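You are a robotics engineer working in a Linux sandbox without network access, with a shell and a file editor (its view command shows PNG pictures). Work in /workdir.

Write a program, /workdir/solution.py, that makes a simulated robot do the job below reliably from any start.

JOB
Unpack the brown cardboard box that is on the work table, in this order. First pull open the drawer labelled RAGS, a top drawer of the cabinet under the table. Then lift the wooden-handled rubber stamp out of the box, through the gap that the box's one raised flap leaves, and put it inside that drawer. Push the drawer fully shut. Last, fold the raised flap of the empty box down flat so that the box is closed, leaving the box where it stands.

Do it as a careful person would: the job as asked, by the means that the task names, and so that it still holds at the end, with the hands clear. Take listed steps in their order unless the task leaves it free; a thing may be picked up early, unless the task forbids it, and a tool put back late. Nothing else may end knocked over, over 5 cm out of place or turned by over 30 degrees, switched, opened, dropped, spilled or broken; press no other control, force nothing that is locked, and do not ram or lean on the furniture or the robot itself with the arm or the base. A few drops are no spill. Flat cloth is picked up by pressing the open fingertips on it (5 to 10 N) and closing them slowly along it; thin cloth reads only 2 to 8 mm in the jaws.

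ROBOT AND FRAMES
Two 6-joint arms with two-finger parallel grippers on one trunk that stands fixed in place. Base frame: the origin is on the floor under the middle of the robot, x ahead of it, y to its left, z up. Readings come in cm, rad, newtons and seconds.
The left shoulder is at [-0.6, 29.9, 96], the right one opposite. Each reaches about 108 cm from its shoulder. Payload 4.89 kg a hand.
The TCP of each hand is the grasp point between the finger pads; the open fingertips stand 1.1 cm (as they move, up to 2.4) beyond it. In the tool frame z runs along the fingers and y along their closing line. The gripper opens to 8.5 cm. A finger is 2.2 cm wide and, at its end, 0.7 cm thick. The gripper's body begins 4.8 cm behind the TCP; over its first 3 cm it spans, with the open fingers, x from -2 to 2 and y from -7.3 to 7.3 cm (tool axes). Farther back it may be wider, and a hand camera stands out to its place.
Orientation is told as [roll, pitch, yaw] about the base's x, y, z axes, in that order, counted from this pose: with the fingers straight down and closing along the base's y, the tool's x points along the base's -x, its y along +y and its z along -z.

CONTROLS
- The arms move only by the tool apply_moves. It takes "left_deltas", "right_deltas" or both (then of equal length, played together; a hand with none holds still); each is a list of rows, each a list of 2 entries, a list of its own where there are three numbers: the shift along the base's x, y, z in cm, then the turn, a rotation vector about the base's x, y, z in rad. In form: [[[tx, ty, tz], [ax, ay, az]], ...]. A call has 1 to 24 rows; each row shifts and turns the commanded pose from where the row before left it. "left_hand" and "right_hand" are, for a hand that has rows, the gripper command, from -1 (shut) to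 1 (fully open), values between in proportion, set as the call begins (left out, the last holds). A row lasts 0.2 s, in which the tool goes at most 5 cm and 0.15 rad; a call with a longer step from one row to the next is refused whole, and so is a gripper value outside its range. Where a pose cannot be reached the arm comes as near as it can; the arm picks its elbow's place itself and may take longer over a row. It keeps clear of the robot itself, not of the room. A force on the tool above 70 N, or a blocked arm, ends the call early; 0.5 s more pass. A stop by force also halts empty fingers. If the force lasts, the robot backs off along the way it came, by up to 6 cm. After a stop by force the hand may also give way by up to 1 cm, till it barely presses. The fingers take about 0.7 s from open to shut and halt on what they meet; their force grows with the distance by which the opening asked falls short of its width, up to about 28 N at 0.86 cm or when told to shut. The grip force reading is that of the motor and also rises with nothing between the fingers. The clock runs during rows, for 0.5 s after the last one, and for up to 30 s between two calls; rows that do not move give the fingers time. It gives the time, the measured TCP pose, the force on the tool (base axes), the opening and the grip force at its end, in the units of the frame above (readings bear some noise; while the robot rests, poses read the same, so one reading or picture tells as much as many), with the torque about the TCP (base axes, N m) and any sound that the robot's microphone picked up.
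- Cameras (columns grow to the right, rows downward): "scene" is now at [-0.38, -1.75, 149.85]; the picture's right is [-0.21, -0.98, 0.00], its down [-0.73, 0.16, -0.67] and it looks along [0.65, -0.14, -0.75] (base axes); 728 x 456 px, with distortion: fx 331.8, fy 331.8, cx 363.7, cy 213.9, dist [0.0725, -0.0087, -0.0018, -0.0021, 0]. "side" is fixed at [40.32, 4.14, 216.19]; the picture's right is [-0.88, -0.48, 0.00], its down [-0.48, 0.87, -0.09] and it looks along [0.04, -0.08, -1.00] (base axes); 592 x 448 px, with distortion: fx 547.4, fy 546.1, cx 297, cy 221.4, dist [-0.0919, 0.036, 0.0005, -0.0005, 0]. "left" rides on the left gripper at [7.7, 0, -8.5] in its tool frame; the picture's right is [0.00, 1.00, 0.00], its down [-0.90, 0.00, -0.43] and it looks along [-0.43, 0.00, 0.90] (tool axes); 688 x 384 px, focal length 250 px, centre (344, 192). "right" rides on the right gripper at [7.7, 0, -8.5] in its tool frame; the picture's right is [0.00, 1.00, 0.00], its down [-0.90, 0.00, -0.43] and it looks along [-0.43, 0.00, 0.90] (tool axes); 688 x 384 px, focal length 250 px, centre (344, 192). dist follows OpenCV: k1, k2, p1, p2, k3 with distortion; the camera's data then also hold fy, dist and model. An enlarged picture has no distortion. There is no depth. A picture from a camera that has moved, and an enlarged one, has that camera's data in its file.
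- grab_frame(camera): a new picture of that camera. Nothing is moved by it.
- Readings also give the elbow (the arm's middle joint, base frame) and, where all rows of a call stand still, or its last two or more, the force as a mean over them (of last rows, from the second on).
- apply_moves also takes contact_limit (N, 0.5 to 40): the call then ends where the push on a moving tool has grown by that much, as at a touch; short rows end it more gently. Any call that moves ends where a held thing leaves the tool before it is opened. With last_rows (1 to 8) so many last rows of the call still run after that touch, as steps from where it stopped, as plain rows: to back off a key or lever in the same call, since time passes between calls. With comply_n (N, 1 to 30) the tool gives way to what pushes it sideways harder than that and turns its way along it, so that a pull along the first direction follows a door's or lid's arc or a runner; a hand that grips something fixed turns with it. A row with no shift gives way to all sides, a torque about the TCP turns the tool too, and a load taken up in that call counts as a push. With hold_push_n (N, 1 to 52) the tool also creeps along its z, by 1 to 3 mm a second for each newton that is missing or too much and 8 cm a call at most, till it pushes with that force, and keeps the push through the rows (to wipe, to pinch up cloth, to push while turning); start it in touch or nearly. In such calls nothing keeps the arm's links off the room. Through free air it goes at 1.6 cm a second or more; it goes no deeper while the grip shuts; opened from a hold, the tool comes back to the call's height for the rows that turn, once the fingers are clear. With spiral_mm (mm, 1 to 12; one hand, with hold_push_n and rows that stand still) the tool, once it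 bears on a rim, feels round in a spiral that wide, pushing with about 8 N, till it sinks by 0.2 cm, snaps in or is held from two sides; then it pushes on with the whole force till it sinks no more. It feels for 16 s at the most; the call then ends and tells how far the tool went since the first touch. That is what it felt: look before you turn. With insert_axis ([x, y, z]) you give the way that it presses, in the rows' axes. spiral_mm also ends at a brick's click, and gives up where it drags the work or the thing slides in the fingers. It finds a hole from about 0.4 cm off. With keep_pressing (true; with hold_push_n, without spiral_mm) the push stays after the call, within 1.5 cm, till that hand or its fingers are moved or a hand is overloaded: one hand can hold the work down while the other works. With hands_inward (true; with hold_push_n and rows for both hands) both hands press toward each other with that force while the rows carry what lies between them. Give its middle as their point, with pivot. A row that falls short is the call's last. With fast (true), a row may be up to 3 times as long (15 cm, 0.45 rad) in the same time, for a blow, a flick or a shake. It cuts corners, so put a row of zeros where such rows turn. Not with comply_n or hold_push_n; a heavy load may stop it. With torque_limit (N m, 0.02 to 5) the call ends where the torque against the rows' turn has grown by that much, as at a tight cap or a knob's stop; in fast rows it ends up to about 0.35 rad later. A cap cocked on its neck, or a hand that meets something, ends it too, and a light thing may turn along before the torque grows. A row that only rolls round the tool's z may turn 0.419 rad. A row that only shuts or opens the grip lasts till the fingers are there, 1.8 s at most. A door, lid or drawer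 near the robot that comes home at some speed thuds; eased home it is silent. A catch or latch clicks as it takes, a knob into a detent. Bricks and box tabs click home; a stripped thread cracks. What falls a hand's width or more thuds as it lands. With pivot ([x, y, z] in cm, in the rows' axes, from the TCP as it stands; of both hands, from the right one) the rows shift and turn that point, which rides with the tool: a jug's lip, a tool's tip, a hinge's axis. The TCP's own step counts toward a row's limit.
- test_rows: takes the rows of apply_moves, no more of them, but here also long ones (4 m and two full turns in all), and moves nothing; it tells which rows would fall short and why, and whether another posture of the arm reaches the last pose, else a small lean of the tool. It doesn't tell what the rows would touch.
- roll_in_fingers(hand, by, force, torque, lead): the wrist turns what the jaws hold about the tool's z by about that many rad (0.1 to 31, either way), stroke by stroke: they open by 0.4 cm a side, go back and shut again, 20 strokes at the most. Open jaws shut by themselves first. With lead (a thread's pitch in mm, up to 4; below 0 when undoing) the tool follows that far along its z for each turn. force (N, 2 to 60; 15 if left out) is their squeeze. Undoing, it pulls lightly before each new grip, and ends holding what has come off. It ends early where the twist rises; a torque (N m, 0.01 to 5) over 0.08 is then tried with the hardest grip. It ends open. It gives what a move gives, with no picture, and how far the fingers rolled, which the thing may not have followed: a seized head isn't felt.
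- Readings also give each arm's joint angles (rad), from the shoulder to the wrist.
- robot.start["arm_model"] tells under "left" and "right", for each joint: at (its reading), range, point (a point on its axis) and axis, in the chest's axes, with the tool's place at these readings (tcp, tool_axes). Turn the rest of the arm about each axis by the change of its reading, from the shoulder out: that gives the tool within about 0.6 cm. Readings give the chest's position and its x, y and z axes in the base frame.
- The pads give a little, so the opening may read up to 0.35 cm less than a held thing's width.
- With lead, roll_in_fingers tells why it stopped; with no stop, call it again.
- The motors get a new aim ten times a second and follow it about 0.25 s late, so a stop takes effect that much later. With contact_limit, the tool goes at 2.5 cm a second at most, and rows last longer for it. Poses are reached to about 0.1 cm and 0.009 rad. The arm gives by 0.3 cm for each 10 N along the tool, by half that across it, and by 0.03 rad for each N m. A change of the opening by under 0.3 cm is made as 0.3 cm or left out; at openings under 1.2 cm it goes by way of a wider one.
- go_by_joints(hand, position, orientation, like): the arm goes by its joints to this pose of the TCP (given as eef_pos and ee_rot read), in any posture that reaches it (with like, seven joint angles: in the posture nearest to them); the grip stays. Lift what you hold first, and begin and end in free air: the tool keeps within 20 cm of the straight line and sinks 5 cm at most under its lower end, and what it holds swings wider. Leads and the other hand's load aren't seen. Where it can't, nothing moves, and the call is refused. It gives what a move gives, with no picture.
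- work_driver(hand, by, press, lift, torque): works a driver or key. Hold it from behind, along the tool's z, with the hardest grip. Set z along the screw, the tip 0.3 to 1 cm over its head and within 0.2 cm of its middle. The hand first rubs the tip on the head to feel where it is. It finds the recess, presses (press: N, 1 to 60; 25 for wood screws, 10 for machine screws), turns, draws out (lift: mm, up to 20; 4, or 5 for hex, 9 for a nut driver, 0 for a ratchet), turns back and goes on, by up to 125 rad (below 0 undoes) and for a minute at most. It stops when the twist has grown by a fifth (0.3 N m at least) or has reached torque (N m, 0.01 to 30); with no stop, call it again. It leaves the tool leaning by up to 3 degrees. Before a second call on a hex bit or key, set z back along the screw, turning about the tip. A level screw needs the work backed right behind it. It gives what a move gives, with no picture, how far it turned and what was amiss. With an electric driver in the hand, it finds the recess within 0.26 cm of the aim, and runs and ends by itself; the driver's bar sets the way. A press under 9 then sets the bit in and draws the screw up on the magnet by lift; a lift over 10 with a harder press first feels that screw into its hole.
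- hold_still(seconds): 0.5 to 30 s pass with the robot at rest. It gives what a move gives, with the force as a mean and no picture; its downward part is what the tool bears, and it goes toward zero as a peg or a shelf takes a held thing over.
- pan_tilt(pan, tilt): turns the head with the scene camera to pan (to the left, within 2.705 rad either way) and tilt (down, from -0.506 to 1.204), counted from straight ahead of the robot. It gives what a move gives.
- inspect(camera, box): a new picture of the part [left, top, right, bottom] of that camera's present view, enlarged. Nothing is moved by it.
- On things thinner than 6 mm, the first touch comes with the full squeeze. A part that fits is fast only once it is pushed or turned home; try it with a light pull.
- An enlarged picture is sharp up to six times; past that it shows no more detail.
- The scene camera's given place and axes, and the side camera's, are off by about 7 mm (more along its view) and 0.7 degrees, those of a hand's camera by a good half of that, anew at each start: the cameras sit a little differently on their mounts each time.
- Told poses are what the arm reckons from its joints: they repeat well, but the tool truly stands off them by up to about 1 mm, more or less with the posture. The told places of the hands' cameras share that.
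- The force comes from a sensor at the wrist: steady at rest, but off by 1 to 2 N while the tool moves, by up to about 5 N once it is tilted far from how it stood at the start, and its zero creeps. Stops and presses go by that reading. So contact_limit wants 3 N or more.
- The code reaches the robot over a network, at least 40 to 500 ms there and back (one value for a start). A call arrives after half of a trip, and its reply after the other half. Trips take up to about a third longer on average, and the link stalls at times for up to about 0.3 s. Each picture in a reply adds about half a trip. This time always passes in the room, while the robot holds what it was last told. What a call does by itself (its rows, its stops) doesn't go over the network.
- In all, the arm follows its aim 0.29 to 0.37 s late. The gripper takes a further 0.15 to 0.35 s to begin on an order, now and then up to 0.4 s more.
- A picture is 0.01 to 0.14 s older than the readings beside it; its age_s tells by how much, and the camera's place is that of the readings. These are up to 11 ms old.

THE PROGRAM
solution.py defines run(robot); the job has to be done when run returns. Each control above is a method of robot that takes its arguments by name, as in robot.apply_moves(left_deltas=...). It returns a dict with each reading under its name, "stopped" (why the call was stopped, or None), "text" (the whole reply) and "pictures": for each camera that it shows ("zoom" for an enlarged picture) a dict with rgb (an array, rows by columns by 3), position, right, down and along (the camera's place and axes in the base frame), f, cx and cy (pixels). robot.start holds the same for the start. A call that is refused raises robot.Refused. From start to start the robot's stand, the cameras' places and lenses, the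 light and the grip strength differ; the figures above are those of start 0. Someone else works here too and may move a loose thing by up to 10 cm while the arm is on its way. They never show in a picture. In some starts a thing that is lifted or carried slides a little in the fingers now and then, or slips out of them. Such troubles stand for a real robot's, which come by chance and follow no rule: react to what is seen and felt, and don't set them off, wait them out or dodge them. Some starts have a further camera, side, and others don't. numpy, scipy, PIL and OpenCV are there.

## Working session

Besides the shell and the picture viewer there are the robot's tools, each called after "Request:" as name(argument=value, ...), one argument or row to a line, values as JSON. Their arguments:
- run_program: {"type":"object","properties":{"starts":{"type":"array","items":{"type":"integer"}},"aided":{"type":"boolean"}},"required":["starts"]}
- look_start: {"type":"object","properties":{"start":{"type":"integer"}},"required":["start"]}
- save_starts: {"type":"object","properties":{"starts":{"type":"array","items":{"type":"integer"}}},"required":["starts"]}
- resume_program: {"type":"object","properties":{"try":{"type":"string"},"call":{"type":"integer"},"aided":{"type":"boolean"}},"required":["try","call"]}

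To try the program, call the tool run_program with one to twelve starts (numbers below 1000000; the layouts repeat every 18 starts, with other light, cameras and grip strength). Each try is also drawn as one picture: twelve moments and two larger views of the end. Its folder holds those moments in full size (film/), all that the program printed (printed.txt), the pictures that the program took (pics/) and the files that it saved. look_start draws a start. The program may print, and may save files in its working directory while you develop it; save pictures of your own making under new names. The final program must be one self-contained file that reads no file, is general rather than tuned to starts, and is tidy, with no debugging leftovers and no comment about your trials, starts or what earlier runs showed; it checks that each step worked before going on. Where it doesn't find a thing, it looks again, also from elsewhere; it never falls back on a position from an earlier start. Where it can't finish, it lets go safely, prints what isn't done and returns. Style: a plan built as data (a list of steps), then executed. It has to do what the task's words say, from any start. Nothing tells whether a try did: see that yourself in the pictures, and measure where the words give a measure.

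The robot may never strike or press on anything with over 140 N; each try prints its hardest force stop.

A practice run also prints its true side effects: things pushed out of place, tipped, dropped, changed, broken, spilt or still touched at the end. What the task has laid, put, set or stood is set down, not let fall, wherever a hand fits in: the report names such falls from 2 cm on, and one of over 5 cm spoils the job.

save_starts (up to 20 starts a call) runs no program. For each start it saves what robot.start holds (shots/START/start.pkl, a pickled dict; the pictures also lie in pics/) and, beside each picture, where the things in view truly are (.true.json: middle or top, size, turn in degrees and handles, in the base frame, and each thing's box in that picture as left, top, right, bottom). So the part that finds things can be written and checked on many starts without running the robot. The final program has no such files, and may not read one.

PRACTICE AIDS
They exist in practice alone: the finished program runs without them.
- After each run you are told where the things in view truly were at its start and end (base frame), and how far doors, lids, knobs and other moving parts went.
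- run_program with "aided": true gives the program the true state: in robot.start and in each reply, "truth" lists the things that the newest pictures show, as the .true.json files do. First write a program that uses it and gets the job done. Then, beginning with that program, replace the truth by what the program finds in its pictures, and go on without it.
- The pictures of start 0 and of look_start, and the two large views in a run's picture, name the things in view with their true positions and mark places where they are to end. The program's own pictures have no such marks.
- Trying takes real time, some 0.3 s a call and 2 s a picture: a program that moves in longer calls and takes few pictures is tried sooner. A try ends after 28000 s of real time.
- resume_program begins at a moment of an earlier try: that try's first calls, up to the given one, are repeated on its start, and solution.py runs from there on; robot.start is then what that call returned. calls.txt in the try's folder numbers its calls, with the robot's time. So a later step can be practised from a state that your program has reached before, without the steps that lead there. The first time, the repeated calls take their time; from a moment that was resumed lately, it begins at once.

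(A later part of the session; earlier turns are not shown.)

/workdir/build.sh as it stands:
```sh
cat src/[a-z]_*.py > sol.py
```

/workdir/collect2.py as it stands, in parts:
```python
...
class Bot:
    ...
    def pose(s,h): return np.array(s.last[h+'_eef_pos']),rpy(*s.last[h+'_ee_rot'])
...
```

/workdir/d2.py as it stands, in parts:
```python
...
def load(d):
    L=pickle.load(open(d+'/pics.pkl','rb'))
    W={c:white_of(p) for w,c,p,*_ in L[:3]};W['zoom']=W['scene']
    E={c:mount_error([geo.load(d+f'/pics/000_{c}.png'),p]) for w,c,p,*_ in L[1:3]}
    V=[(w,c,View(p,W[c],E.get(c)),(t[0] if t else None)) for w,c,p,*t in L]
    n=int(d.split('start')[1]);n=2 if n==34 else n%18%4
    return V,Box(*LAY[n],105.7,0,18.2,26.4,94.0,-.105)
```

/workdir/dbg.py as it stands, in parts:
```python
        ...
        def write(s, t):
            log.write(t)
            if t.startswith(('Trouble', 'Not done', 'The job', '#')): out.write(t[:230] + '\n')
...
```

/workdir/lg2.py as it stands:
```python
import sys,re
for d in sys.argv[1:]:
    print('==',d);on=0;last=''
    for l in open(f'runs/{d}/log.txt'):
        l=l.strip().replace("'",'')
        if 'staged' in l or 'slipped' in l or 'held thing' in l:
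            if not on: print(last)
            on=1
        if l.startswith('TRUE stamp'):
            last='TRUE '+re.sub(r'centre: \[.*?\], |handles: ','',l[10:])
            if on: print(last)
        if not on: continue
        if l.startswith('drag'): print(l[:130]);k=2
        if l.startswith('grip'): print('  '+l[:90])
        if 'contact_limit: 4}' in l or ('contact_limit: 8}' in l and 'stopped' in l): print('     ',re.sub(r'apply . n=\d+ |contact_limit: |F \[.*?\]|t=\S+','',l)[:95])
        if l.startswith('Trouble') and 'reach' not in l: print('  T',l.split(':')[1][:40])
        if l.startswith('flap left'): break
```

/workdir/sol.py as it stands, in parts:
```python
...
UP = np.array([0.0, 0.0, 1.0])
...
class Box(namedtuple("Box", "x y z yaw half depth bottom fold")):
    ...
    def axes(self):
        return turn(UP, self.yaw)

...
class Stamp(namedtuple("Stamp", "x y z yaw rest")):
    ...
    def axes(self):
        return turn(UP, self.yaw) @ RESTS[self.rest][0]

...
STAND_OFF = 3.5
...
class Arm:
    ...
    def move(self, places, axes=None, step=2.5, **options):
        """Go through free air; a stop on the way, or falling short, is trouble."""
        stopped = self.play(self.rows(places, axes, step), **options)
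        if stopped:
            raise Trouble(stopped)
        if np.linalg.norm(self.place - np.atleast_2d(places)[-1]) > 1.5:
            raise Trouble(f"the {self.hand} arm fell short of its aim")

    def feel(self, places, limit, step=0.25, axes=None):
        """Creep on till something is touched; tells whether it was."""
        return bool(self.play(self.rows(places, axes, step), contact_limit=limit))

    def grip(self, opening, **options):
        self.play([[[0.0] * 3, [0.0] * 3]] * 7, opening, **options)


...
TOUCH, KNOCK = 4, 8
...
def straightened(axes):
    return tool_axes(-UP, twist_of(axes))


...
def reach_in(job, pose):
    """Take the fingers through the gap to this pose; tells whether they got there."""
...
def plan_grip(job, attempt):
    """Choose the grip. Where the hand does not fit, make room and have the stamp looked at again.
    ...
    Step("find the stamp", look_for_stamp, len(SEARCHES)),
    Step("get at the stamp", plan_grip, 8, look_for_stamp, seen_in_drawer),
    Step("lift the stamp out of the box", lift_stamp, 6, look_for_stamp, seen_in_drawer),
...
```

```bash
cd /workdir; sed -n 170,420p src/g_steps.py
```

```text
def open_drawer(job, attempt):
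    arm = job.arm
    if job.home is None:
        job.handle = sight_handle(job, job.handle, [(0.55 - 0.1 * attempt, 24), (1.1, 17 + attempt)])
        take_handle(job, job.handle.middle + 0.55 * UP)
        job.home = arm.place
    else:
        find_drawer_again(job)
        take_handle(job, job.home - job.drawn * job.handle.inward)
    arm.play(arm.rows(job.home - PULL * job.handle.inward, step=1.5), comply_n=6)
    held, way = arm.holding, job.home - arm.place
    job.drawn = np.linalg.norm(way)
    let_go_of_handle(job)
    if not held or job.drawn < PULL - 4:
        raise Trouble("the drawer did not come out far enough")
    job.handle = job.handle._replace(yaw=np.arctan2(way[1], way[0]))


def choose_spot(job, attempt):
    """Pick a free place on the drawer's floor, as near its front as the hand fits."""
    handle = job.handle
    middle = handle.pulled(job.drawn - 14).middle - 6 * UP
    go_before_table(job, middle + 36 * UP + 5 * job.arm.side * handle.along, job.axes(SQUARE))
    job.spot = freest(job.arm.view(), middle + np.outer(span(0.6 * handle.half, 0.5), handle.along))


def shut_drawer(job, attempt):
    """Ease the drawer home by its handle, till it stops where it was first taken."""
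    arm, inward = job.arm, job.handle.inward
    if attempt:
        find_drawer_again(job)
    take_handle(job, job.home - job.drawn * inward)
    arm.play(arm.rows(job.home - 1.5 * inward, step=1.5), comply_n=6)
    home = arm.feel(job.home + 1.5 * inward, 10) and arm.holding
    job.drawn = (job.home - arm.place) @ inward
    let_go_of_handle(job)
    if not home or job.drawn > 0.4:
        raise Trouble("the drawer did not go fully home")


# ---------------------------------------------------------------- working the box

WIDE_FOLD = -0.97


def look_at_box(job, attempt, free=("x", "y", "yaw", "fold")):
    """Measure the box in two views from above, and once more if it has been moved. Gives the views."""
    arm = job.arm
    for _ in range(3):
        before, views = job.box, []
        for ahead, aside in ((-5 + attempt, 6), (0, -4)):
            fly(job, before.gap_middle + before.axes @ [ahead, arm.side * aside, 0], SQUARE)
            views.append(arm.view())
        box, fit = max((refine_box(guess, views, free) for guess in (before, follow_box(before, views))),
                       key=lambda fit: fit[1])
        if fit < 0.22:
            raise Trouble("the box does not show clearly")
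        job.box = box
        if np.linalg.norm(box.gap_middle - before.gap_middle) < 4:
            break
    return views


def bend_flap_back(job):
    """Push the raised flap outward with the shut fingertips, so that the hand can lean and go deeper."""
    arm, box = job.arm, job.box
    arm.move(box.gap_middle + box.flap * UP, job.axes(0), opening=0)
    tips = [box.place(box.on_flap(box.flap - 1.7, fold, -1.4)) for fold in np.linspace(box.fold, WIDE_FOLD, 6)]
    arm.move(np.array(tips) + tip_reach(0) * UP, step=0.7)
    arm.move(box.gap_middle + box.flap * UP)
    job.box = box._replace(fold=WIDE_FOLD)


def press_flat(job, place):
    """Sink the shut fingertips towards the place till they bear on the lid, and lift them again."""
    arm = job.arm
    touched = arm.feel(place, TOUCH, step=0.2)
    over_lid = arm.place[2] - tip_reach(0) - job.box.z
    arm.move([arm.place + 4 * UP, job.box.gap_middle + 8 * UP])
    if not touched or over_lid > 1.2:
        raise Trouble("the flap did not go down flat")


def fold_flap(job, attempt):
    """Push the flap over along its arc with the shut fingertips, and press it flat."""
    look_at_box(job, attempt)
    arm, box = job.arm, job.box

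    def tip_at(fold, off):
        lean = np.interp(fold, [-1.0, -0.1, 0.2, 0.5, 0.9, 1.2, 1.5], np.radians([75, 50, 50, 45, 35, 20, 10]))
        axes = tool_axes(lean_to(box.yaw, lean), box.yaw)
        return box.place(box.on_flap(0.75 * box.flap, fold, off)) - tip_reach(0) * axes[:, 2], axes

    near, axes = tip_at(box.fold, 2.5)
    fly(job, near - 6 * axes[:, 2], SQUARE)
    arm.move(near - 6 * axes[:, 2], axes, opening=0)
    for fold in np.linspace(box.fold, 1.48, int(max(1.48 - box.fold, 0) / 0.35) + 2):
        arm.move(*tip_at(fold, 1), step=1)
    job.box = box._replace(fold=np.pi / 2)
    press_flat(job, tip_at(np.pi / 2, -1)[0])


def press_lid(job, attempt):
    """Press on the back flap too, which the stamp or the hand may have raised in passing."""
    arm, box = job.arm, job.box
    place = box.place([box.flap + 2.5, 0, tip_reach(0)])
    arm.move(level_with(place, arm.place[2]), opening=0)
    press_flat(job, place - UP)


def see_box_closed(job, attempt):
    views = look_at_box(job, attempt)
    job.box = max((job.box._replace(fold=fold) for fold in np.arange(-1.0, 1.6, 0.05)),
                  key=lambda box: top_match(box, views, 1.5))
    if job.box.fold < 1.4:
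        raise Trouble("the flap has come up again")


# ---------------------------------------------------------------- moving the stamp

def views_from(job, places, axes, **options):
    views = []
    for place in places:
        job.arm.move(place, axes, **options)
        views.append(job.arm.view())
    return views


def search_box(job, above, places, twist):
    box = job.box
    views = views_from(job, box.gap_middle + places @ box.axes.T, job.axes(twist), opening=4.7, contact_limit=KNOCK)
    floor, reach = box.place([box.flap / 2 + 3, 0, 0.5 - box.height]), (box.flap / 2 + 3, box.gap_half + 8)
    return find_stamp(above[-1:] + views, floor, reach, 0.2 if job.stamp else 1.6, box.gap_corners)


def search_gap(job, above):
    return search_box(job, above, np.array([[0, 0, 10.3], [0, 0, 3.3]]), DIAGONAL)


def search_under_lid(job, above):
    return search_box(job, above, np.array([[5, -3, 4], [5, 3, 4]]), 0.0)


def search_drawer(job, above):
    """Look at a slant, so that the drawer shows under the table's edge too."""
    handle, axes = job.handle, job.axes(SQUARE, 0.45)
    station = job.spot + 24 * UP - 6 * handle.inward
    go_before_table(job, station, axes)
    views = views_from(job, [station + aside * job.arm.side * handle.along for aside in (-8, 2, 12)], axes)
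    return find_stamp(views, job.spot + 7 * handle.inward, (13, 2.2 * handle.half), 0.8)


# Where to look for the stamp, try by try, and how well it has to match. One that has slipped on its
# way may be in the drawer. A faint match counts only when there is no clear one anywhere.
SURE, CLEAR, FAINT = 0.32, 0.28, 0.24
SEARCHES = [(search_gap, CLEAR), (search_under_lid, CLEAR), (search_drawer, SURE),
            (search_under_lid, FAINT), (search_gap, FAINT)]


def look_for_stamp(job, attempt):
    if job.arm.holding:
        put_down(job)
    first_sight = job.stamp is None
    above = look_at_box(job, attempt % 3, ("x", "y", "yaw", "fold") + ("z", "half", "depth") * first_sight)
    search, least = SEARCHES[attempt]
    stamp, match = search(job, above)
    if match < least:
        raise Trouble("the stamp is not in sight")
    job.stamp = stamp
    if first_sight and not seen_in_drawer(job):
        job.box = job.box._replace(bottom=stamp.ground - 0.4)


def seen_in_drawer(job):
    return job.stamp.z < job.handle.z + 6


def reach_in(job, pose):
    """Take the fingers through the gap to this pose; tells whether they got there."""
    arm = job.arm
    arm.move(job.box.gap_middle + 3.3 * UP, straightened(pose.axes), opening=pose.opening)
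    if not arm.feel(pose.place - STAND_OFF * pose.axes[:, 2], KNOCK, step=0.5, axes=pose.axes):
        arm.feel(pose.place, TOUCH, step=0.35)
    return np.linalg.norm(arm.place - pose.place) < 0.9


def plan_grip(job, attempt):
    """Choose the grip. Where the hand does not fit, make room and have the stamp looked at again.

    With each try a tighter fit will do, since the hand feels its way in.
    """
    box, stamp, arm = job.box, job.stamp, job.arm
    job.grip = best_grip(stamp, box, arm.side)
    if job.grip.room >= job.wanted_room - 0.04 * attempt:
        return
    if box.fold > WIDE_FOLD + 0.25:
        bend_flap_back(job)
        raise Trouble("the flap was in the way")
    push = best_push(stamp, box, arm.side) if stamp.rest == "on its side" else None
    if push:
        first, last = push
        if reach_in(job, first):
            arm.feel(last.place, KNOCK, step=0.35, axes=last.axes)
        raise Trouble("the stamp lay out of the hand's reach")
    if job.grip.room < -0.3:
        raise Trouble("the hand has no room")


def lift_stamp(job, attempt):
    arm, box, grip, axes = job.arm, job.box, job.grip, job.axes(SQUARE)
    if not reach_in(job, grip):
        job.wanted_room = AMPLE_ROOM
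        raise Trouble("the hand met something on its way to the stamp")
    arm.grip(0)
    if not arm.holding or arm.opening > grip.opening - 0.3:
        arm.grip(grip.opening)
        raise Trouble("the fingers missed the stamp")
    mouth = box.gap_middle + gap_shift(job.stamp, grip, axes, box)
    for place, axes in (grip.place - grip.axes[:, 2], grip.axes), (mouth - 2 * UP, axes), (mouth + 8.5 * UP, axes):
        caught = arm.feel(place, KNOCK, step=0.5, axes=axes)
        if not arm.holding:
            raise Trouble("the stamp has slipped out of the fingers")
        if caught:
            raise Trouble("the stamp has caught on something")


def set_stamp_down(job, attempt):
    arm = job.arm
    go_before_table(job, job.spot + 11 * UP, job.axes(DIAGONAL))
    put_down(job)
    job.spot = level_with(arm.place, min(job.spot[2], arm.place[2] - 2))
    arm.move(arm.place + 14 * UP)


def see_stamp_in_drawer(job, attempt):
    along = job.arm.side * job.handle.along
    above = job.spot + (22 + 3 * attempt) * UP
    views = views_from(job, [above + aside * along for aside in (-4, 5)], job.axes(SQUARE))
    if find_stamp(views, job.spot, (7, 7), 2.4)[1] < (FAINT if attempt else CLEAR):
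        raise Trouble("the stamp is not in sight")
```

```bash
cd /workdir; ls runs | tail -8; python lg2.py 040_start25 | grep -v "not in sight" | cut -c1-135 | head -50
```

```text
038_start22
038_start23
039_start21
040_start21
040_start24
040_start25
040_start26
040_start27
== 040_start25
TRUE {yaw: 5.0, tilt: 0, [[73.3, 3.8, 100.7]]}
  T  staged drop
  grip [[73.17, 3.94, 100.64], [0.0, 0.0, -1.0]] -2.05 4.7 0.43
       {4} at [73.16, 3.95, 100.61] [0.002, -0.002, -2.053]  op 4.74
TRUE {yaw: -9.0, tilt: 0, [[72.8, 4.0, 100.7]]}
  T  staged drop
  grip [[72.67, 4.12, 100.64], [0.0, 0.0, -1.0]] -2.16 4.7 0.39
       {4} at [72.68, 4.07, 100.64] [0.0, -0.002, -2.152]  op 4.67
TRUE {yaw: -5.0, tilt: 89, [[70.6, -2.7, 96.2]]}
  T  staged drop
  grip [[71.71, -1.54, 97.18], [-0.12, -0.24, -0.96]] -1.53 6.3 -1.14
  T  the flap was in the way
  grip [[70.41, -1.53, 97.38], [-0.24, -0.24, -0.94]] -1.63 4.7 -1.08
drag [[69.56, 0.8, 99.22], [-0.42, -0.24, -0.88], [71.35, 5.48, 99.22], [-0.24, -0.17, -0.96]] 1.58 0.20
       {4} at [69.63, 0.89, 99.4] [0.436, 0.239, 1.632]  op 0.0 stopped in row 11 (left hand): the fo
TRUE {yaw: -23.0, tilt: 89, [[70.4, 2.0, 96.2]]}
  grip [[71.26, 7.13, 98.25], [-0.17, 0.24, -0.96]] -0.90 4.6 -0.42
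drag [[74.62, 8.21, 99.22], [0.24, 0.17, -0.96], [74.39, 5.83, 99.12], [0.17, -0.07, -0.98]] -1.57 0.23
       {4} at [74.02, 7.78, 101.73] [0.245, 0.171, -1.546]  op 0.0 stopped in row 5 (left hand): the 
  grip [[71.23, 7.1, 98.22], [-0.12, 0.24, -0.96]] -0.90 4.6 -0.37
drag [[74.7, 8.09, 99.22], [0.24, 0.17, -0.96], [74.41, 5.73, 99.12], [0.17, -0.07, -0.98]] -1.57 0.31
       {4} at [74.08, 7.62, 101.73] [0.25, 0.169, -1.543]  op 0.0 stopped in row 5 (left hand): the f
  grip [[71.22, 7.1, 98.22], [-0.12, 0.24, -0.96]] -0.90 4.6 -0.38
drag [[74.68, 8.09, 99.22], [0.24, 0.17, -0.96], [74.39, 5.73, 99.12], [0.17, -0.07, -0.98]] -1.57 0.31
       {4} at [74.13, 7.68, 101.42] [0.246, 0.168, -1.55]  op 0.0 stopped in row 6 (left hand): the f
TRUE {yaw: -23.0, tilt: 89, [[70.2, 2.0, 96.2]]}
  grip [[71.17, 7.08, 98.22], [-0.12, 0.24, -0.96]] -0.90 4.6 -0.37
drag [[74.63, 8.08, 99.22], [0.24, 0.17, -0.96], [74.34, 5.71, 99.12], [0.17, -0.07, -0.98]] -1.57 0.31
       {4} at [73.96, 7.61, 101.76] [0.248, 0.175, -1.543]  op 0.0 stopped in row 4 (left hand): the 
  grip [[71.14, 7.09, 98.22], [-0.12, 0.24, -0.96]] -0.90 4.6 -0.37
drag [[74.6, 8.08, 99.22], [0.24, 0.17, -0.96], [74.31, 5.72, 99.12], [0.17, -0.07, -0.98]] -1.57 0.31
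       {4} at [74.01, 7.66, 101.68] [0.244, 0.175, -1.543]  op 0.0 stopped in row 5 (left hand): the 
  grip [[71.13, 7.13, 98.25], [-0.17, 0.24, -0.96]] -0.90 4.6 -0.42
drag [[74.48, 8.21, 99.22], [0.24, 0.17, -0.96], [74.25, 5.83, 99.12], [0.17, -0.07, -0.98]] -1.57 0.23
       {4} at [73.83, 7.77, 101.72] [0.239, 0.168, -1.546]  op 0.0 stopped in row 5 (left hand): the 
```

```bash
cd /workdir; cat dbg.py; cat stage3.py
```

```text
def _logged(f, show):
    def g(*a, **k):
        r = f(*a, **k)
        print(show(r, *a))
        return r
    g.__name__ = f.__name__
    return g
_r = lambda v: np.round(v, 2).tolist()
find_stamp = _logged(find_stamp, lambda r, *a: f"stamp {_r(r[0][:4])} {r[0].rest} {r[1]:.2f}")
refine_box = _logged(refine_box, lambda r, *a: f"box {_r(r[0])} {r[1]:.2f}")
best_grip = _logged(best_grip, lambda g, *a: f"grip {_r([g.place, g.axes[:, 2]])} {twist_of(g.axes):.2f} {g.opening:.1f} {g.room:.2f}")
best_push = _logged(best_push, lambda p, *a: "drag none" if not p else f"drag {_r([p[0].place, p[0].axes[:, 2], p[1].place, p[1].axes[:, 2]])} {twist_of(p[0].axes):.2f} {p[0].room:.2f}")


_run = run
TRUTH = {}
def run(robot):
    import sys, pickle, time
    out = sys.stdout
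    log = open('log.txt', 'w', buffering=1)
    class Tee:
        def write(s, t):
            log.write(t)
            if t.startswith(('Trouble', 'Not done', 'The job', '#')): out.write(t[:230] + '\n')
        def flush(s): pass
    pics = []
    class Proxy:
        start = robot.start
        Refused = robot.Refused
        def __getattr__(s, name):
            def call(**kw):
                r = getattr(robot, name)(**kw)
                for t in r.get('truth') or []:
                    if t['name'] in ('rubber stamp', 'cardboard box front flap') and r.get('pictures'):
                        if TRUTH.get(t['name'], {}).get('centre') != t['centre']: log.write('   TRUE ' + t['name'][-5:] + str({k: t[k] for k in ('centre', 'yaw', 'tilt', 'handles', 'pivot') if k in t}) + '\n')
                        TRUTH[t['name']] = {k: v for k, v in t.items()}
                if r.get('pictures'):
                    who = [f.function for f in __import__('inspect').stack() if f.function in [st.action.__name__ for st in PLAN]]
                    for c, p in r['pictures'].items(): pics.append((who[-1] if who else '', c, p, dict(TRUTH)))
                    log.write(f'   pic {len(pics)-1} {name} {kw}\n')
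                elif name == 'test_rows':
                    log.write(f'   test {r["text"]}\n')
                else:
                    hs = [h for h in SIDES if h + '_deltas' in kw] or ['right']
                    h = hs[-1]
                    log.write(f"  t={r['clock']} {name[:5]} {h[0]} n={len(kw.get(h+'_deltas', []))} { {k: round(v,2) for k, v in kw.items() if 'deltas' not in k} } at {r[h+'_eef_pos']} {r[h+'_ee_rot']} F {r[h+'_wrist_force']} op {r[h+'_opening']} {(r['stopped'] or '')[:90]}\n")
                return r
            return call
    sys.stdout = Tee()
    try:
        _run(Proxy())
    finally:
        sys.stdout = out
        pickle.dump(pics, open('pics.pkl', 'wb'))


_done = []
def upset(job, attempt):
    """practice only: put the stamp out of place, once"""
    if len(_done) > 3 or (_done and (job.stamp.rest != 'upright' or 'lay' in _done)):
        _done.append('lay'); return
    _done.append(1)
    arm, box = job.arm, job.box
    rng = np.random.default_rng(int(abs(job.box.x * 1e4)))
    plan_grip(job, 0); lift_stamp(job, 0)
    arm.move(box.gap_middle + 0.5 * UP, step=.8)
    ang = rng.uniform(-np.pi, np.pi)
    ang = rng.choice([-1, 1]) * np.pi / 2 + rng.uniform(-1, 1); lean = rng.uniform(.42, .58)
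    tw = twist_of(job.grip.axes) + rng.uniform(-.4, .4)
    arm.feel(box.gap_middle + [rng.normal(0, .5), rng.normal(0, .5), -1.0], 6, step=.7, axes=tool_axes(-UP, twist_of(job.grip.axes)))
    arm.feel(arm.place + [0, 0, 1.0], 6, step=.7, axes=tool_axes(lean_to(ang, lean), tw))
    arm.grip(4.0)
    job.body.call("hold_still", seconds=1)
    job.body.picture(arm.hand)
    t = TRUTH.get('rubber stamp', {})
    print(f"# upset {t.get('centre')} {t.get('yaw')} {t.get('tilt')}")
    raise Trouble("staged drop")
PLAN.insert(4, Step("upset", upset, 9, look_for_stamp))
```

```bash
cd /workdir; grep -n "^box" runs/040_start25/log.txt | tail -4; grep -n -A6 "^drag" runs/040_start25/log.txt | cut -c1-260 | sed -n 8,24p; ls runs/040_start25 runs/040_start25/pics | head -20; cat runs/040_start25/printed.txt | tail -5
```

```text
246:box [66.39, 5.03, 105.37, 0.0, 18.24, 26.61, 93.99, -0.96] 0.50
247:box [65.88, -4.82, 105.37, -0.01, 18.24, 26.61, 93.99, -1.59] -1.00
266:box [66.41, 5.05, 105.37, 0.0, 18.24, 26.61, 93.99, -0.97] 0.50
267:box [65.93, -4.81, 105.37, -0.01, 18.24, 26.61, 93.99, -1.58] -1.00
--
170:drag [[74.62, 8.21, 99.22], [0.24, 0.17, -0.96], [74.39, 5.83, 99.12], [0.17, -0.07, -0.98]] -1.57 0.23
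171-  t=290.5 apply l n=6 {'left_hand': -1.0} at [72.96, 5.04, 108.65] [-0.002, 0.005, -1.571] F [-0.1, 0.2, 1.1] op 0.0 
172-  t=294.0 apply l n=14 {'contact_limit': 8} at [73.84, 7.59, 102.62] [0.246, 0.171, -1.546] F [0.2, -0.2, 0.4] op 0.0 
173-  t=295.6 apply l n=11 {'contact_limit': 4} at [74.02, 7.78, 101.73] [0.245, 0.171, -1.546] F [-0.2, 0.2, 0.9] op 0.0 stopped in row 5 (left hand): the force on the tool changed by as much as was asked; the c
174-Trouble trying to get at the stamp: the stamp lay out of the hand's reach
175-  t=297.3 apply l n=5 {'contact_limit': 8} at [73.55, 7.38, 103.66] [0.246, 0.171, -1.546] F [0.1, 0.4, 0.5] op 0.0 
176-  t=300.2 apply l n=11 {'contact_limit': 8} at [72.95, 5.1, 108.43] [0.005, 0.0, -1.569] F [-0.5, 0.4, -0.1] op 0.0 
--
191:drag [[74.7, 8.09, 99.22], [0.24, 0.17, -0.96], [74.41, 5.73, 99.12], [0.17, -0.07, -0.98]] -1.57 0.31
192-  t=322.9 apply l n=6 {'left_hand': -1.0} at [72.97, 5.07, 108.73] [0.0, 0.002, -1.565] F [-0.1, 0.5, 0.6] op 0.0 
193-  t=326.4 apply l n=14 {'contact_limit': 8} at [73.81, 7.41, 102.56] [0.251, 0.169, -1.543] F [-0.2, 0.6, 0.9] op 0.0 
194-  t=327.9 apply l n=11 {'contact_limit': 4} at [74.08, 7.62, 101.73] [0.25, 0.169, -1.543] F [0.3, 0.4, 0.4] op 0.0 stopped in row 5 (left hand): the force on the tool changed by as much as was asked; the c
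195-Trouble trying to get at the stamp: the stamp lay out of the hand's reach
196-  t=329.6 apply l n=5 {'contact_limit': 8} at [73.54, 7.22, 103.61] [0.251, 0.169, -1.543] F [0.1, 0.6, 0.2] op 0.0 
197-  t=332.6 apply l n=11 {'contact_limit': 8} at [72.93, 5.09, 108.33] [-0.002, -0.003, -1.566] F [-0.4, 0.2, 0.4] op 0.0 
--
runs/040_start25:
calls.txt
film
film.png
log.txt
pics
pics.pkl
printed.txt
solution.py

runs/040_start25/pics:
000_left.json
000_left.png
000_right.json
000_right.png
000_scene.json
000_scene.png
000_side.json
000_side.png
004_scene.json
Trouble trying to get at the stamp: the stamp lay out of the hand's reach
Trouble trying to get at the stamp: the stamp lay out of the hand's reach
Trouble trying to get at the stamp: the stamp lay out of the hand's reach
Trouble trying to get at the stamp: the stamp lay out of the hand's reach
Not done:
```

```bash
cd /workdir; python lg2.py 040_start24 | grep -v "not in sight" | cut -c1-135 | head -50; cat t_q.py | head -40
```

```text
== 040_start24
TRUE {yaw: 0.0, tilt: 0, [[74.0, -6.0, 100.7]]}
TRUE {yaw: 8.0, tilt: 0, [[73.1, -5.6, 100.7]]}
  T  staged drop
  grip [[73.11, -5.57, 100.97], [0.0, 0.0, -1.0]] 2.05 4.7 0.49
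       {4} at [73.14, -5.56, 100.97] [0.003, 0.0, 2.049]  op 4.69
TRUE {yaw: -20.0, tilt: 89, [[75.7, 0.4, 96.2]]}
  T  staged drop
  grip [[75.0, -5.16, 98.33], [0.07, 0.12, -0.99]] 2.36 4.6 -0.58
  T  the flap was in the way
  grip [[75.05, -5.16, 98.33], [0.07, 0.12, -0.99]] 2.36 4.6 -0.58
drag [[76.12, -3.21, 99.26], [0.33, 0.23, -0.92], [74.9, -6.4, 99.3], [0.24, -0.0, -0.97]] -1.15 0.21
       {4} at [76.09, -3.21, 99.24] [0.403, 0.084, -1.131]  op 0.0
TRUE {yaw: -23.0, tilt: 89, [[73.6, -7.9, 96.2]]}
  grip [[73.7, -7.06, 97.68], [0.07, -0.07, -1.0]] 1.00 3.9 0.07
       {4} at [73.53, -6.92, 99.37] [-0.096, 0.019, 1.002]  op 3.92 stopped in row 8 (right hand): th
  T  the hand met something on its way to th
TRUE {yaw: -23.0, tilt: 89, [[73.6, -7.9, 96.2]]}
  grip [[73.4, -6.83, 97.67], [-0.0, -0.03, -1.0]] 1.01 4.7 0.05
drag [[74.51, -10.5, 98.71], [0.17, -0.32, -0.93], [73.51, -8.37, 98.54], [0.03, -0.12, -0.99]] 1.56 0.32
       {4} at [74.49, -10.51, 98.71] [-0.18, 0.33, 1.533]  op 0.0
TRUE {yaw: -8.0, tilt: 89, [[71.8, -6.1, 96.2]]}
  grip [[72.71, -5.87, 97.85], [-0.07, 0.0, -1.0]] 1.00 4.7 0.16
drag [[69.62, -8.1, 98.9], [-0.42, -0.11, -0.9], [72.71, -7.33, 98.71], [-0.07, -0.07, -1.0]] 1.12 0.11
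       {4} at [69.68, -8.11, 98.97] [0.354, 0.291, 1.177]  op 0.0
TRUE {yaw: -21.0, tilt: 89, [[75.1, -5.7, 96.2]]}
  grip [[73.76, -5.69, 97.65], [0.03, -0.0, -1.0]] 1.01 6.3 -0.05
drag [[72.28, -7.06, 98.49], [-0.12, -0.07, -0.99], [74.4, -6.43, 98.49], [0.12, 0.07, -0.99]] -1.14 0.30
       {4} at [72.25, -7.0, 98.5] [-0.14, -0.011, -1.14]  op 0.0
TRUE {yaw: -37.0, tilt: 89, [[77.7, -5.9, 96.2]]}
  grip [[72.45, -8.09, 98.32], [-0.04, -0.24, -0.97]] 2.26 4.1 -0.32
drag [[74.15, -6.92, 99.22], [0.12, -0.0, -0.99], [72.29, -8.18, 99.27], [-0.07, -0.17, -0.98]] -2.02 0.45
       {4} at [74.14, -6.84, 99.19] [0.112, 0.049, -2.013]  op 0.0
TRUE {yaw: -19.0, tilt: 89, [[75.5, -6.3, 96.2]]}
  grip [[73.81, -6.07, 97.6], [0.07, -0.04, -1.0]] 1.01 6.3 0.02
drag [[72.61, -7.72, 98.44], [-0.07, 0.0, -1.0], [74.69, -6.7, 98.49], [0.17, -0.0, -0.98]] -1.58 0.37
       {4} at [72.54, -7.67, 98.4] [-0.064, 0.004, -1.576]  op 0.0
TRUE {yaw: -31.0, tilt: 89, [[77.6, -6.1, 96.2]]}
  grip [[77.03, -6.82, 97.82], [0.42, -0.04, -0.91]] 1.73 3.9 -0.72
drag [[74.19, -7.47, 99.37], [0.12, -0.0, -0.99], [72.55, -9.23, 99.41], [-0.07, -0.07, -1.0]] -1.58 0.33
       {4} at [74.12, -7.49, 99.35] [0.123, -0.004, -1.581]  op 0.0
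TRUE {yaw: -11.0, tilt: 89, [[75.3, -6.8, 96.2]]}
  grip [[74.18, -6.95, 97.77], [0.12, -0.07, -0.99]] 1.01 5.5 0.13
       {4} at [74.21, -6.99, 97.71] [-0.136, -0.001, 1.008]  op 5.52
  T  stopped in row 6 (right hand)
TRUE {yaw: -117.0, tilt: 89, [[81.0, -4.1, 96.2]]}
  grip [[74.94, -4.15, 98.46], [0.24, -0.07, -0.97]] 1.32 4.1 -0.38
drag [[76.56, -4.8, 99.58], [0.42, 0.06, -0.9], [73.52, -4.38, 99.47], [0.07, 0.17, -0.98]] -2.02 0.38
       {4} at [76.49, -4.8, 99.83] [0.373, 0.244, -1.969]  op 0.0
TRUE {yaw: -137.0, tilt: 89, [[77.7, -4.7, 96.2]]}
from sol import *
import sol,sys
exec(sys.argv[1])
np.set_printoptions(precision=2,suppress=True)
C=[(66.9,4,1,[75.6,13.1],[74.9,11.1]),(66.9,4,1,[83.8,6.6],[81.7,6.0]),(66.9,4,1,[69.5,12.3],[69.9,10.2]),(66.9,-6,-1,[70.4,-15.4],[70.9,-13.3]),(66.9,4,1,[76.5,13.0],[76.0,10.9]),(61.9,-6,-1,[60.6+6.4,-14.5-1.5],[67.2,-13.8])]
for x,y,side,k,c in C:
    box=Box(x,y,105.65,0,18.25,26.6,94.3,-.95);d=np.subtract(k,c)
    st=Stamp(*k,96.2,np.arctan2(d[1],d[0])+np.pi/2,'on its side')
    print('--',(st.place([0,0,.875])-box.gap_middle)[:2],st.axes[:2,2])
    for n in range(5):
        g=best_grip(st,box,side)
        if g.room>=.11-.04*n: print('  grip',g.room.round(2));break
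        p=best_push(st,box,side)
        if p is None: print('  none',g.room.round(2));break
        tips=[q.place+2.4*q.axes[:,2] for q in p]
        pt,way=min(st.flanks,key=lambda f:np.linalg.norm(f[0]-f[1]*1.4-tips[0]))
        st=st.pushed(pt,(tips[1]-tips[0]-.3*way)*[1,1,0])
        print('  push',(tips[0]-box.gap_middle)[:2],(tips[1]-tips[0])[:2],p[0].axes[:,2],round(p[0].room,2),'->',(st.place([0,0,.875])-box.gap_middle)[:2],st.axes[:2,2])
```

```bash
cd /workdir; grep -n "stopped in row" runs/040_start25/calls.txt | tail -3 | cut -c1-600; grep -n "^stamp" runs/040_start25/log.txt | tail -3; grep -n "TRUE" runs/040_start25/log.txt | tail -4; grep -n "pic " runs/040_start25/log.txt | tail -5; ls runs/040_start25/pics/*left.png | tail -4; tail -12 runs/040_start25/calls.txt | cut -c1-250
```

```text
231:stamp [69.88, 2.16, 95.87, 5.84] on its side 0.45
252:stamp [69.84, 2.17, 95.87, 5.84] on its side 0.46
272:stamp [69.87, 2.18, 95.87, 5.86] on its side 0.45
179:   TRUE  flap{'centre': [61.3, 4.8, 109.5], 'handles': [[56.4, 4.8, 112.9]], 'pivot': [66.7, 4.8, 105.7]}
220:   TRUE stamp{'centre': [71.1, 4.0, 96.2], 'yaw': -23.0, 'tilt': 89, 'handles': [[70.2, 2.0, 96.2]]}
221:   TRUE  flap{'centre': [61.2, 4.8, 109.5], 'handles': [[56.3, 4.8, 112.8]], 'pivot': [66.6, 4.8, 105.7]}
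242:   TRUE  flap{'centre': [61.2, 4.8, 109.4], 'handles': [[56.3, 4.8, 112.8]], 'pivot': [66.6, 4.8, 105.7]}
251:   pic 51 grab_frame {'camera': 'left'}
263:   pic 52 grab_frame {'camera': 'left'}
265:   pic 53 grab_frame {'camera': 'left'}
269:   pic 54 grab_frame {'camera': 'left'}
271:   pic 55 grab_frame {'camera': 'left'}
runs/040_start25/pics/229_left.png
runs/040_start25/pics/231_left.png
runs/040_start25/pics/233_left.png
runs/040_start25/pics/235_left.png
194 442.2 s apply_moves
195 442.2 s grab_frame
196 445.8 s apply_moves
197 445.9 s grab_frame
198 453.9 s apply_moves
199 457.4 s apply_moves
200 459.0 s apply_moves
201 460.7 s apply_moves
202 463.6 s apply_moves
203 465.9 s apply_moves
204 467.0 s apply_moves
205 472.1 s apply_moves
```

View /workdir/runs/040_start25/pics/197_left.png

```text
The path /workdir/runs/040_start25/pics/197_left.png does not exist. Please provide a valid path.
```

```bash
cd /workdir; python - <<'E'
import pickle, numpy as np
from PIL import Image
P=pickle.load(open('runs/040_start25/pics.pkl','rb'))
im=np.hstack([P[54][2]['rgb'],P[55][2]['rgb']])
Image.fromarray(im).save('/tmp/v25.png')
print(P[55][3])
E
```

```text
{'rubber stamp': {'name': 'rubber stamp', 'centre': [71.1, 4.0, 96.2], 'size': [6.2, 3.2, 7.8], 'yaw': -23.0, 'tilt': 89, 'foot_top_z': [94.5, 97.8], 'handles': [[70.2, 2.0, 96.2]]}, 'cardboard box front flap': {'name': 'cardboard box front flap', 'centre': [61.2, 4.8, 109.4], 'handles': [[56.3, 4.8, 112.8]], 'moves': 'turns', 'axis': [0.0, -1.0, 0.0], 'pivot': [66.6, 4.8, 105.7], 'now': 55.4, 'shut_open': [-90.0, 60.0]}}
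```

View /tmp/v25.png

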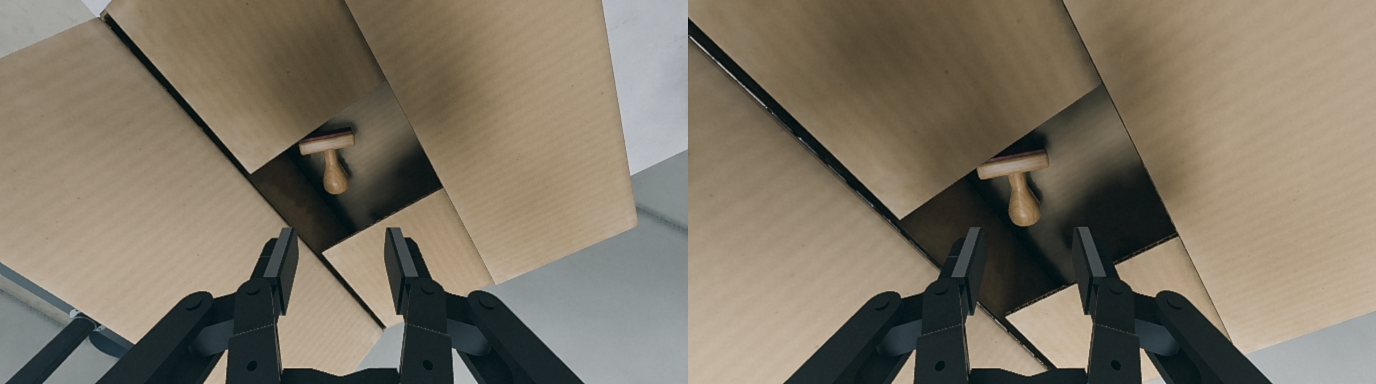

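```bash
cd /workdir; cp -r src /tmp/src_040; python - <<'E'
p='src/g_steps.py'
s=open(p).read()
old=s[s.index('def reach_in(job, pose):'):s.index('def plan_grip(job, attempt):')]
new='''def reach_in(job, pose):
    """Feel the way through the gap to this pose, or a little to one side of it; tells whether the hand got there."""
    arm = job.arm
    arm.move(job.box.gap_middle + 3.3 * UP, straightened(pose.axes), opening=pose.opening)
    for aside in (0, 0.4, -0.4):
        place = pose.place + aside * pose.axes[:, 1]
        if not arm.feel(place - STAND_OFF * pose.axes[:, 2], KNOCK, step=0.5, axes=pose.axes):
            arm.feel(place, TOUCH, step=0.35)
        if np.linalg.norm(arm.place - place) < 0.9:
            return True
    return False


'''
s=s.replace(old,new)
s=s.replace("arm.feel(last.place, KNOCK, step=0.35, axes=last.axes)","arm.feel(arm.place + last.place - first.place, KNOCK, step=0.35, axes=last.axes)")
s=s.replace("for place, axes in (grip.place - grip.axes[:, 2], grip.axes),","for place, axes in (arm.place - grip.axes[:, 2], grip.axes),")
open(p,'w').write(s)
p='src/h_plan.py'
s=open(p).read()
s=s.replace('plan_grip, 8, look_for_stamp','plan_grip, 10, look_for_stamp')
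open(p,'w').write(s)
E
awk 'length>120' src/*.py; sh build.sh; cat sol.py stage3.py dbg.py > solution.py; python -c "import solution"
```

```text
(no output)
```

Request:
run_program(
  starts=[25,28,29],
  aided=true,
)

```text
start 25: the program ran to its end; ended at 346 s after 154 calls; force stops 0; side effects: none; picture: runs/041_start25/film.png
truly, at the start (base frame, cm): rag drawer middle [74.4, 5.5, 80.0], slid to 0.0 (shut 0.0, open 40.0); rubber stamp middle [74.0, 4.0, 98.5], turned 0.0 degrees; cardboard box front flap middle [66.1, 4.0, 112.2], turned to 6.0 degrees (shut -90.0, open 60.0)
truly, at the end (base frame, cm): rag drawer middle [74.4, 5.5, 80.0], slid to 0.0 (shut 0.0, open 40.0); rubber stamp middle [69.0, 7.9, 77.3], turned 56.0 degrees; cardboard box front flap middle [73.2, 4.0, 105.7], turned to -90.0 degrees (shut -90.0, open 60.0)
truly, parts that move: rag drawer slides from 0 (shut) to 400 (open) mm: 0 at the start, 0 to 219.3 on the way, 0 at the end; cardboard box front flap turns from -90 (shut) to 60 (open) degrees: 6 at the start, -90 to 54.6 on the way, -90 at the end; cardboard box left flap turns from -90 (shut) to 60 (open) degrees: -90 at the start, -90 to -90 on the way, -90 at the end; cardboard box right flap turns from -90 (shut) to 60 (open) degrees: -90 at the start, -90 to -90 on the way, -90 at the end; cardboard box back flap turns from -90 (shut) to 60 (open) degrees: -90 at the start, -90 to -90 on the way, -90 at the end; card drawer slides from 0 (shut) to 400 (open) mm: 0 at the start, 0 to 0 on the way, 0 at the end
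# upset [72.1, 10.5, 96.2] 28.0 89
Trouble trying to upset: staged drop
Trouble trying to find the stamp: the stamp is not in sight
Trouble trying to get at the stamp: the flap was in the way
Trouble trying to find the stamp: the stamp is not in sight
Trouble trying to get at the stamp: the stamp lay out of the hand's reach
The job is done.

start 28: the program ran to its end; ended at 501 s after 184 calls; force stops 0; side effects: none; picture: runs/041_start28/film.png
truly, at the start (base frame, cm): rag drawer middle [74.4, -4.5, 80.0], slid to 0.0 (shut 0.0, open 40.0); rubber stamp middle [74.0, -6.0, 98.5], turned 0.0 degrees; cardboard box front flap middle [66.1, -6.0, 112.2], turned to 6.0 degrees (shut -90.0, open 60.0)
truly, at the end (base frame, cm): rag drawer middle [74.4, -4.5, 80.0], slid to 0.0 (shut 0.0, open 40.0); rubber stamp middle [68.8, -3.9, 77.3], turned 52.0 degrees; cardboard box front flap middle [72.8, -6.0, 105.7], turned to -90.0 degrees (shut -90.0, open 60.0)
truly, parts that move: rag drawer slides from 0 (shut) to 400 (open) mm: 0 at the start, 0 to 218.5 on the way, 0 at the end; cardboard box front flap turns from -90 (shut) to 60 (open) degrees: 6 at the start, -90 to 60 on the way, -90 at the end; cardboard box left flap turns from -90 (shut) to 60 (open) degrees: -90 at the start, -90 to -90 on the way, -90 at the end; cardboard box right flap turns from -90 (shut) to 60 (open) degrees: -90 at the start, -90 to -90 on the way, -90 at the end; cardboard box back flap turns from -90 (shut) to 60 (open) degrees: -90 at the start, -90 to -90 on the way, -90 at the end; card drawer slides from 0 (shut) to 400 (open) mm: 0 at the start, 0 to 0 on the way, 0 at the end
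# upset [74.0, -12.7, 96.2] 2.0 89
Trouble trying to upset: staged drop
Trouble trying to find the stamp: the stamp is not in sight
Trouble trying to get at the stamp: the flap was in the way
Trouble trying to get at the stamp: the stamp lay out of the hand's reach
Trouble trying to get at the stamp: the stamp lay out of the hand's reach
Trouble trying to get at the stamp: the stamp lay out of the hand's reach
The job is done.

start 29: the program ran to its end; ended at 421 s after 175 calls; force stops 0; side effects: none; picture: runs/041_start29/film.png
truly, at the start (base frame, cm): rag drawer middle [74.4, 5.5, 80.0], slid to 0.0 (shut 0.0, open 40.0); rubber stamp middle [74.0, 4.0, 98.5], turned 0.0 degrees; cardboard box front flap middle [66.1, 4.0, 112.2], turned to 6.0 degrees (shut -90.0, open 60.0)
truly, at the end (base frame, cm): rag drawer middle [74.4, 5.5, 80.0], slid to 0.0 (shut 0.0, open 40.0); rubber stamp middle [69.1, 4.0, 79.7], turned -17.0 degrees; cardboard box front flap middle [73.2, 3.7, 105.7], turned to -90.0 degrees (shut -90.0, open 60.0)
truly, parts that move: rag drawer slides from 0 (shut) to 400 (open) mm: 0 at the start, 0 to 219.1 on the way, 0 at the end; cardboard box front flap turns from -90 (shut) to 60 (open) degrees: 6 at the start, -90 to 37.8 on the way, -90 at the end; cardboard box left flap turns from -90 (shut) to 60 (open) degrees: -90 at the start, -90 to -90 on the way, -90 at the end; cardboard box right flap turns from -90 (shut) to 60 (open) degrees: -90 at the start, -90 to -90 on the way, -90 at the end; cardboard box back flap turns from -90 (shut) to 60 (open) degrees: -90 at the start, -90 to -90 on the way, -90 at the end; card drawer slides from 0 (shut) to 400 (open) mm: 0 at the start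, 0 to 0 on the way, 0 at the end; kitchen scale tare button slides from 0 (shut) to 2 (open) mm: -0 at the start, -0 to -0 on the way, -0 at the end
# upset [72.8, 4.2, 98.5] 5.0 0
Trouble trying to upset: staged drop
# upset [75.4, 4.8, 98.5] -6.0 0
Trouble trying to upset: staged drop
# upset [70.4, 3.3, 98.5] -35.0 0
Trouble trying to upset: staged drop
# upset [76.1, 1.9, 98.5] -17.0 0
Trouble trying to upset: staged drop
The job is done.
```

```bash
cd /workdir; sh build.sh; cp sol.py solution.py; python -m pyflakes solution.py 2>&1 | head; awk 'length>120' solution.py | wc -l; grep -n "print(" solution.py; grep -nE "open\(|truth|pickle|import " solution.py; python - <<'E'
import ast,re
s=open('solution.py').read()
t=ast.parse(s)
names=set()
for n in ast.walk(t):
    if isinstance(n,(ast.FunctionDef,ast.ClassDef)): names.add(n.name)
for n in t.body:
    if isinstance(n,ast.Assign):
        for x in ast.walk(n.targets[0]):
            if isinstance(x,ast.Name): names.add(x.id)
print([n for n in names if len(re.findall(r'\b'+n+r'\b',s))<2])
E
grep -n "#" solution.py | grep -v -- "-----" | cut -c1-150; wc -l solution.py
```

```text
python3.13: No module named pyflakes
0
1350:            print(f"Trouble trying to {step.goal}: {trouble}")
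1384:        print("Not done:", "; ".join(step.goal for step in undone))
1386:        print("The job is done.")
5:from collections import namedtuple
6:from itertools import product
8:import cv2
9:import numpy as np
10:from scipy.ndimage import map_coordinates
11:from scipy.optimize import minimize
12:from scipy.spatial.transform import Rotation
[]
18:# The gripper, in its tool frame.
507:# An office stamp, in its own axes: from the middle of its rubber face, z along its handle.
509:WOOD = np.array([0, 0, 0.92]), np.array([3.05, 1.48, 0.64]), 0.15  # middle, half size, bevel
514:# For sliding it on its side: where its friction acts, and points on the face, shoulder, end, neck and knob.
519:# The ways it can rest: its turn, and how high its knob then is.
646:# Half the hand's width along its closing line: a row for each opening, a column for each
647:# distance behind the grasp point. Farther back stand its body and its camera.
659:# Twists of the hand: closing towards the robot, and closing along the gap's diagonal.
904:# Forces (N) that end a move: where a contact is sought or likely, and where there should be none.
907:# Where to look from, try by try: the head's pan and tilt, and the place of the left hand.
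918:        self.arm = None          # the arm that does the work
919:        self.handle = None       # the handle of the shut drawer
920:        self.home = None         # the tool's place when it holds that handle
921:        self.drawn = 0.0         # how far the drawer is out
922:        self.on_handle = False   # whether the fingers are round the handle
923:        self.spot = None         # the place on the drawer's floor for the stamp
927:        self.wanted_room = 0.15  # the room that the hand should have in the box
1222:# Where to look for the stamp, try by try, and how well it has to match. One that has slipped on its
1223:# way may be in the drawer. A faint match counts only when there is no clear one anywhere.
1318:# A step may fail so many times in a row; after a failure the plan goes on from again_from.
1319:# It is passed over where needless_if holds.
1386 solution.py
```

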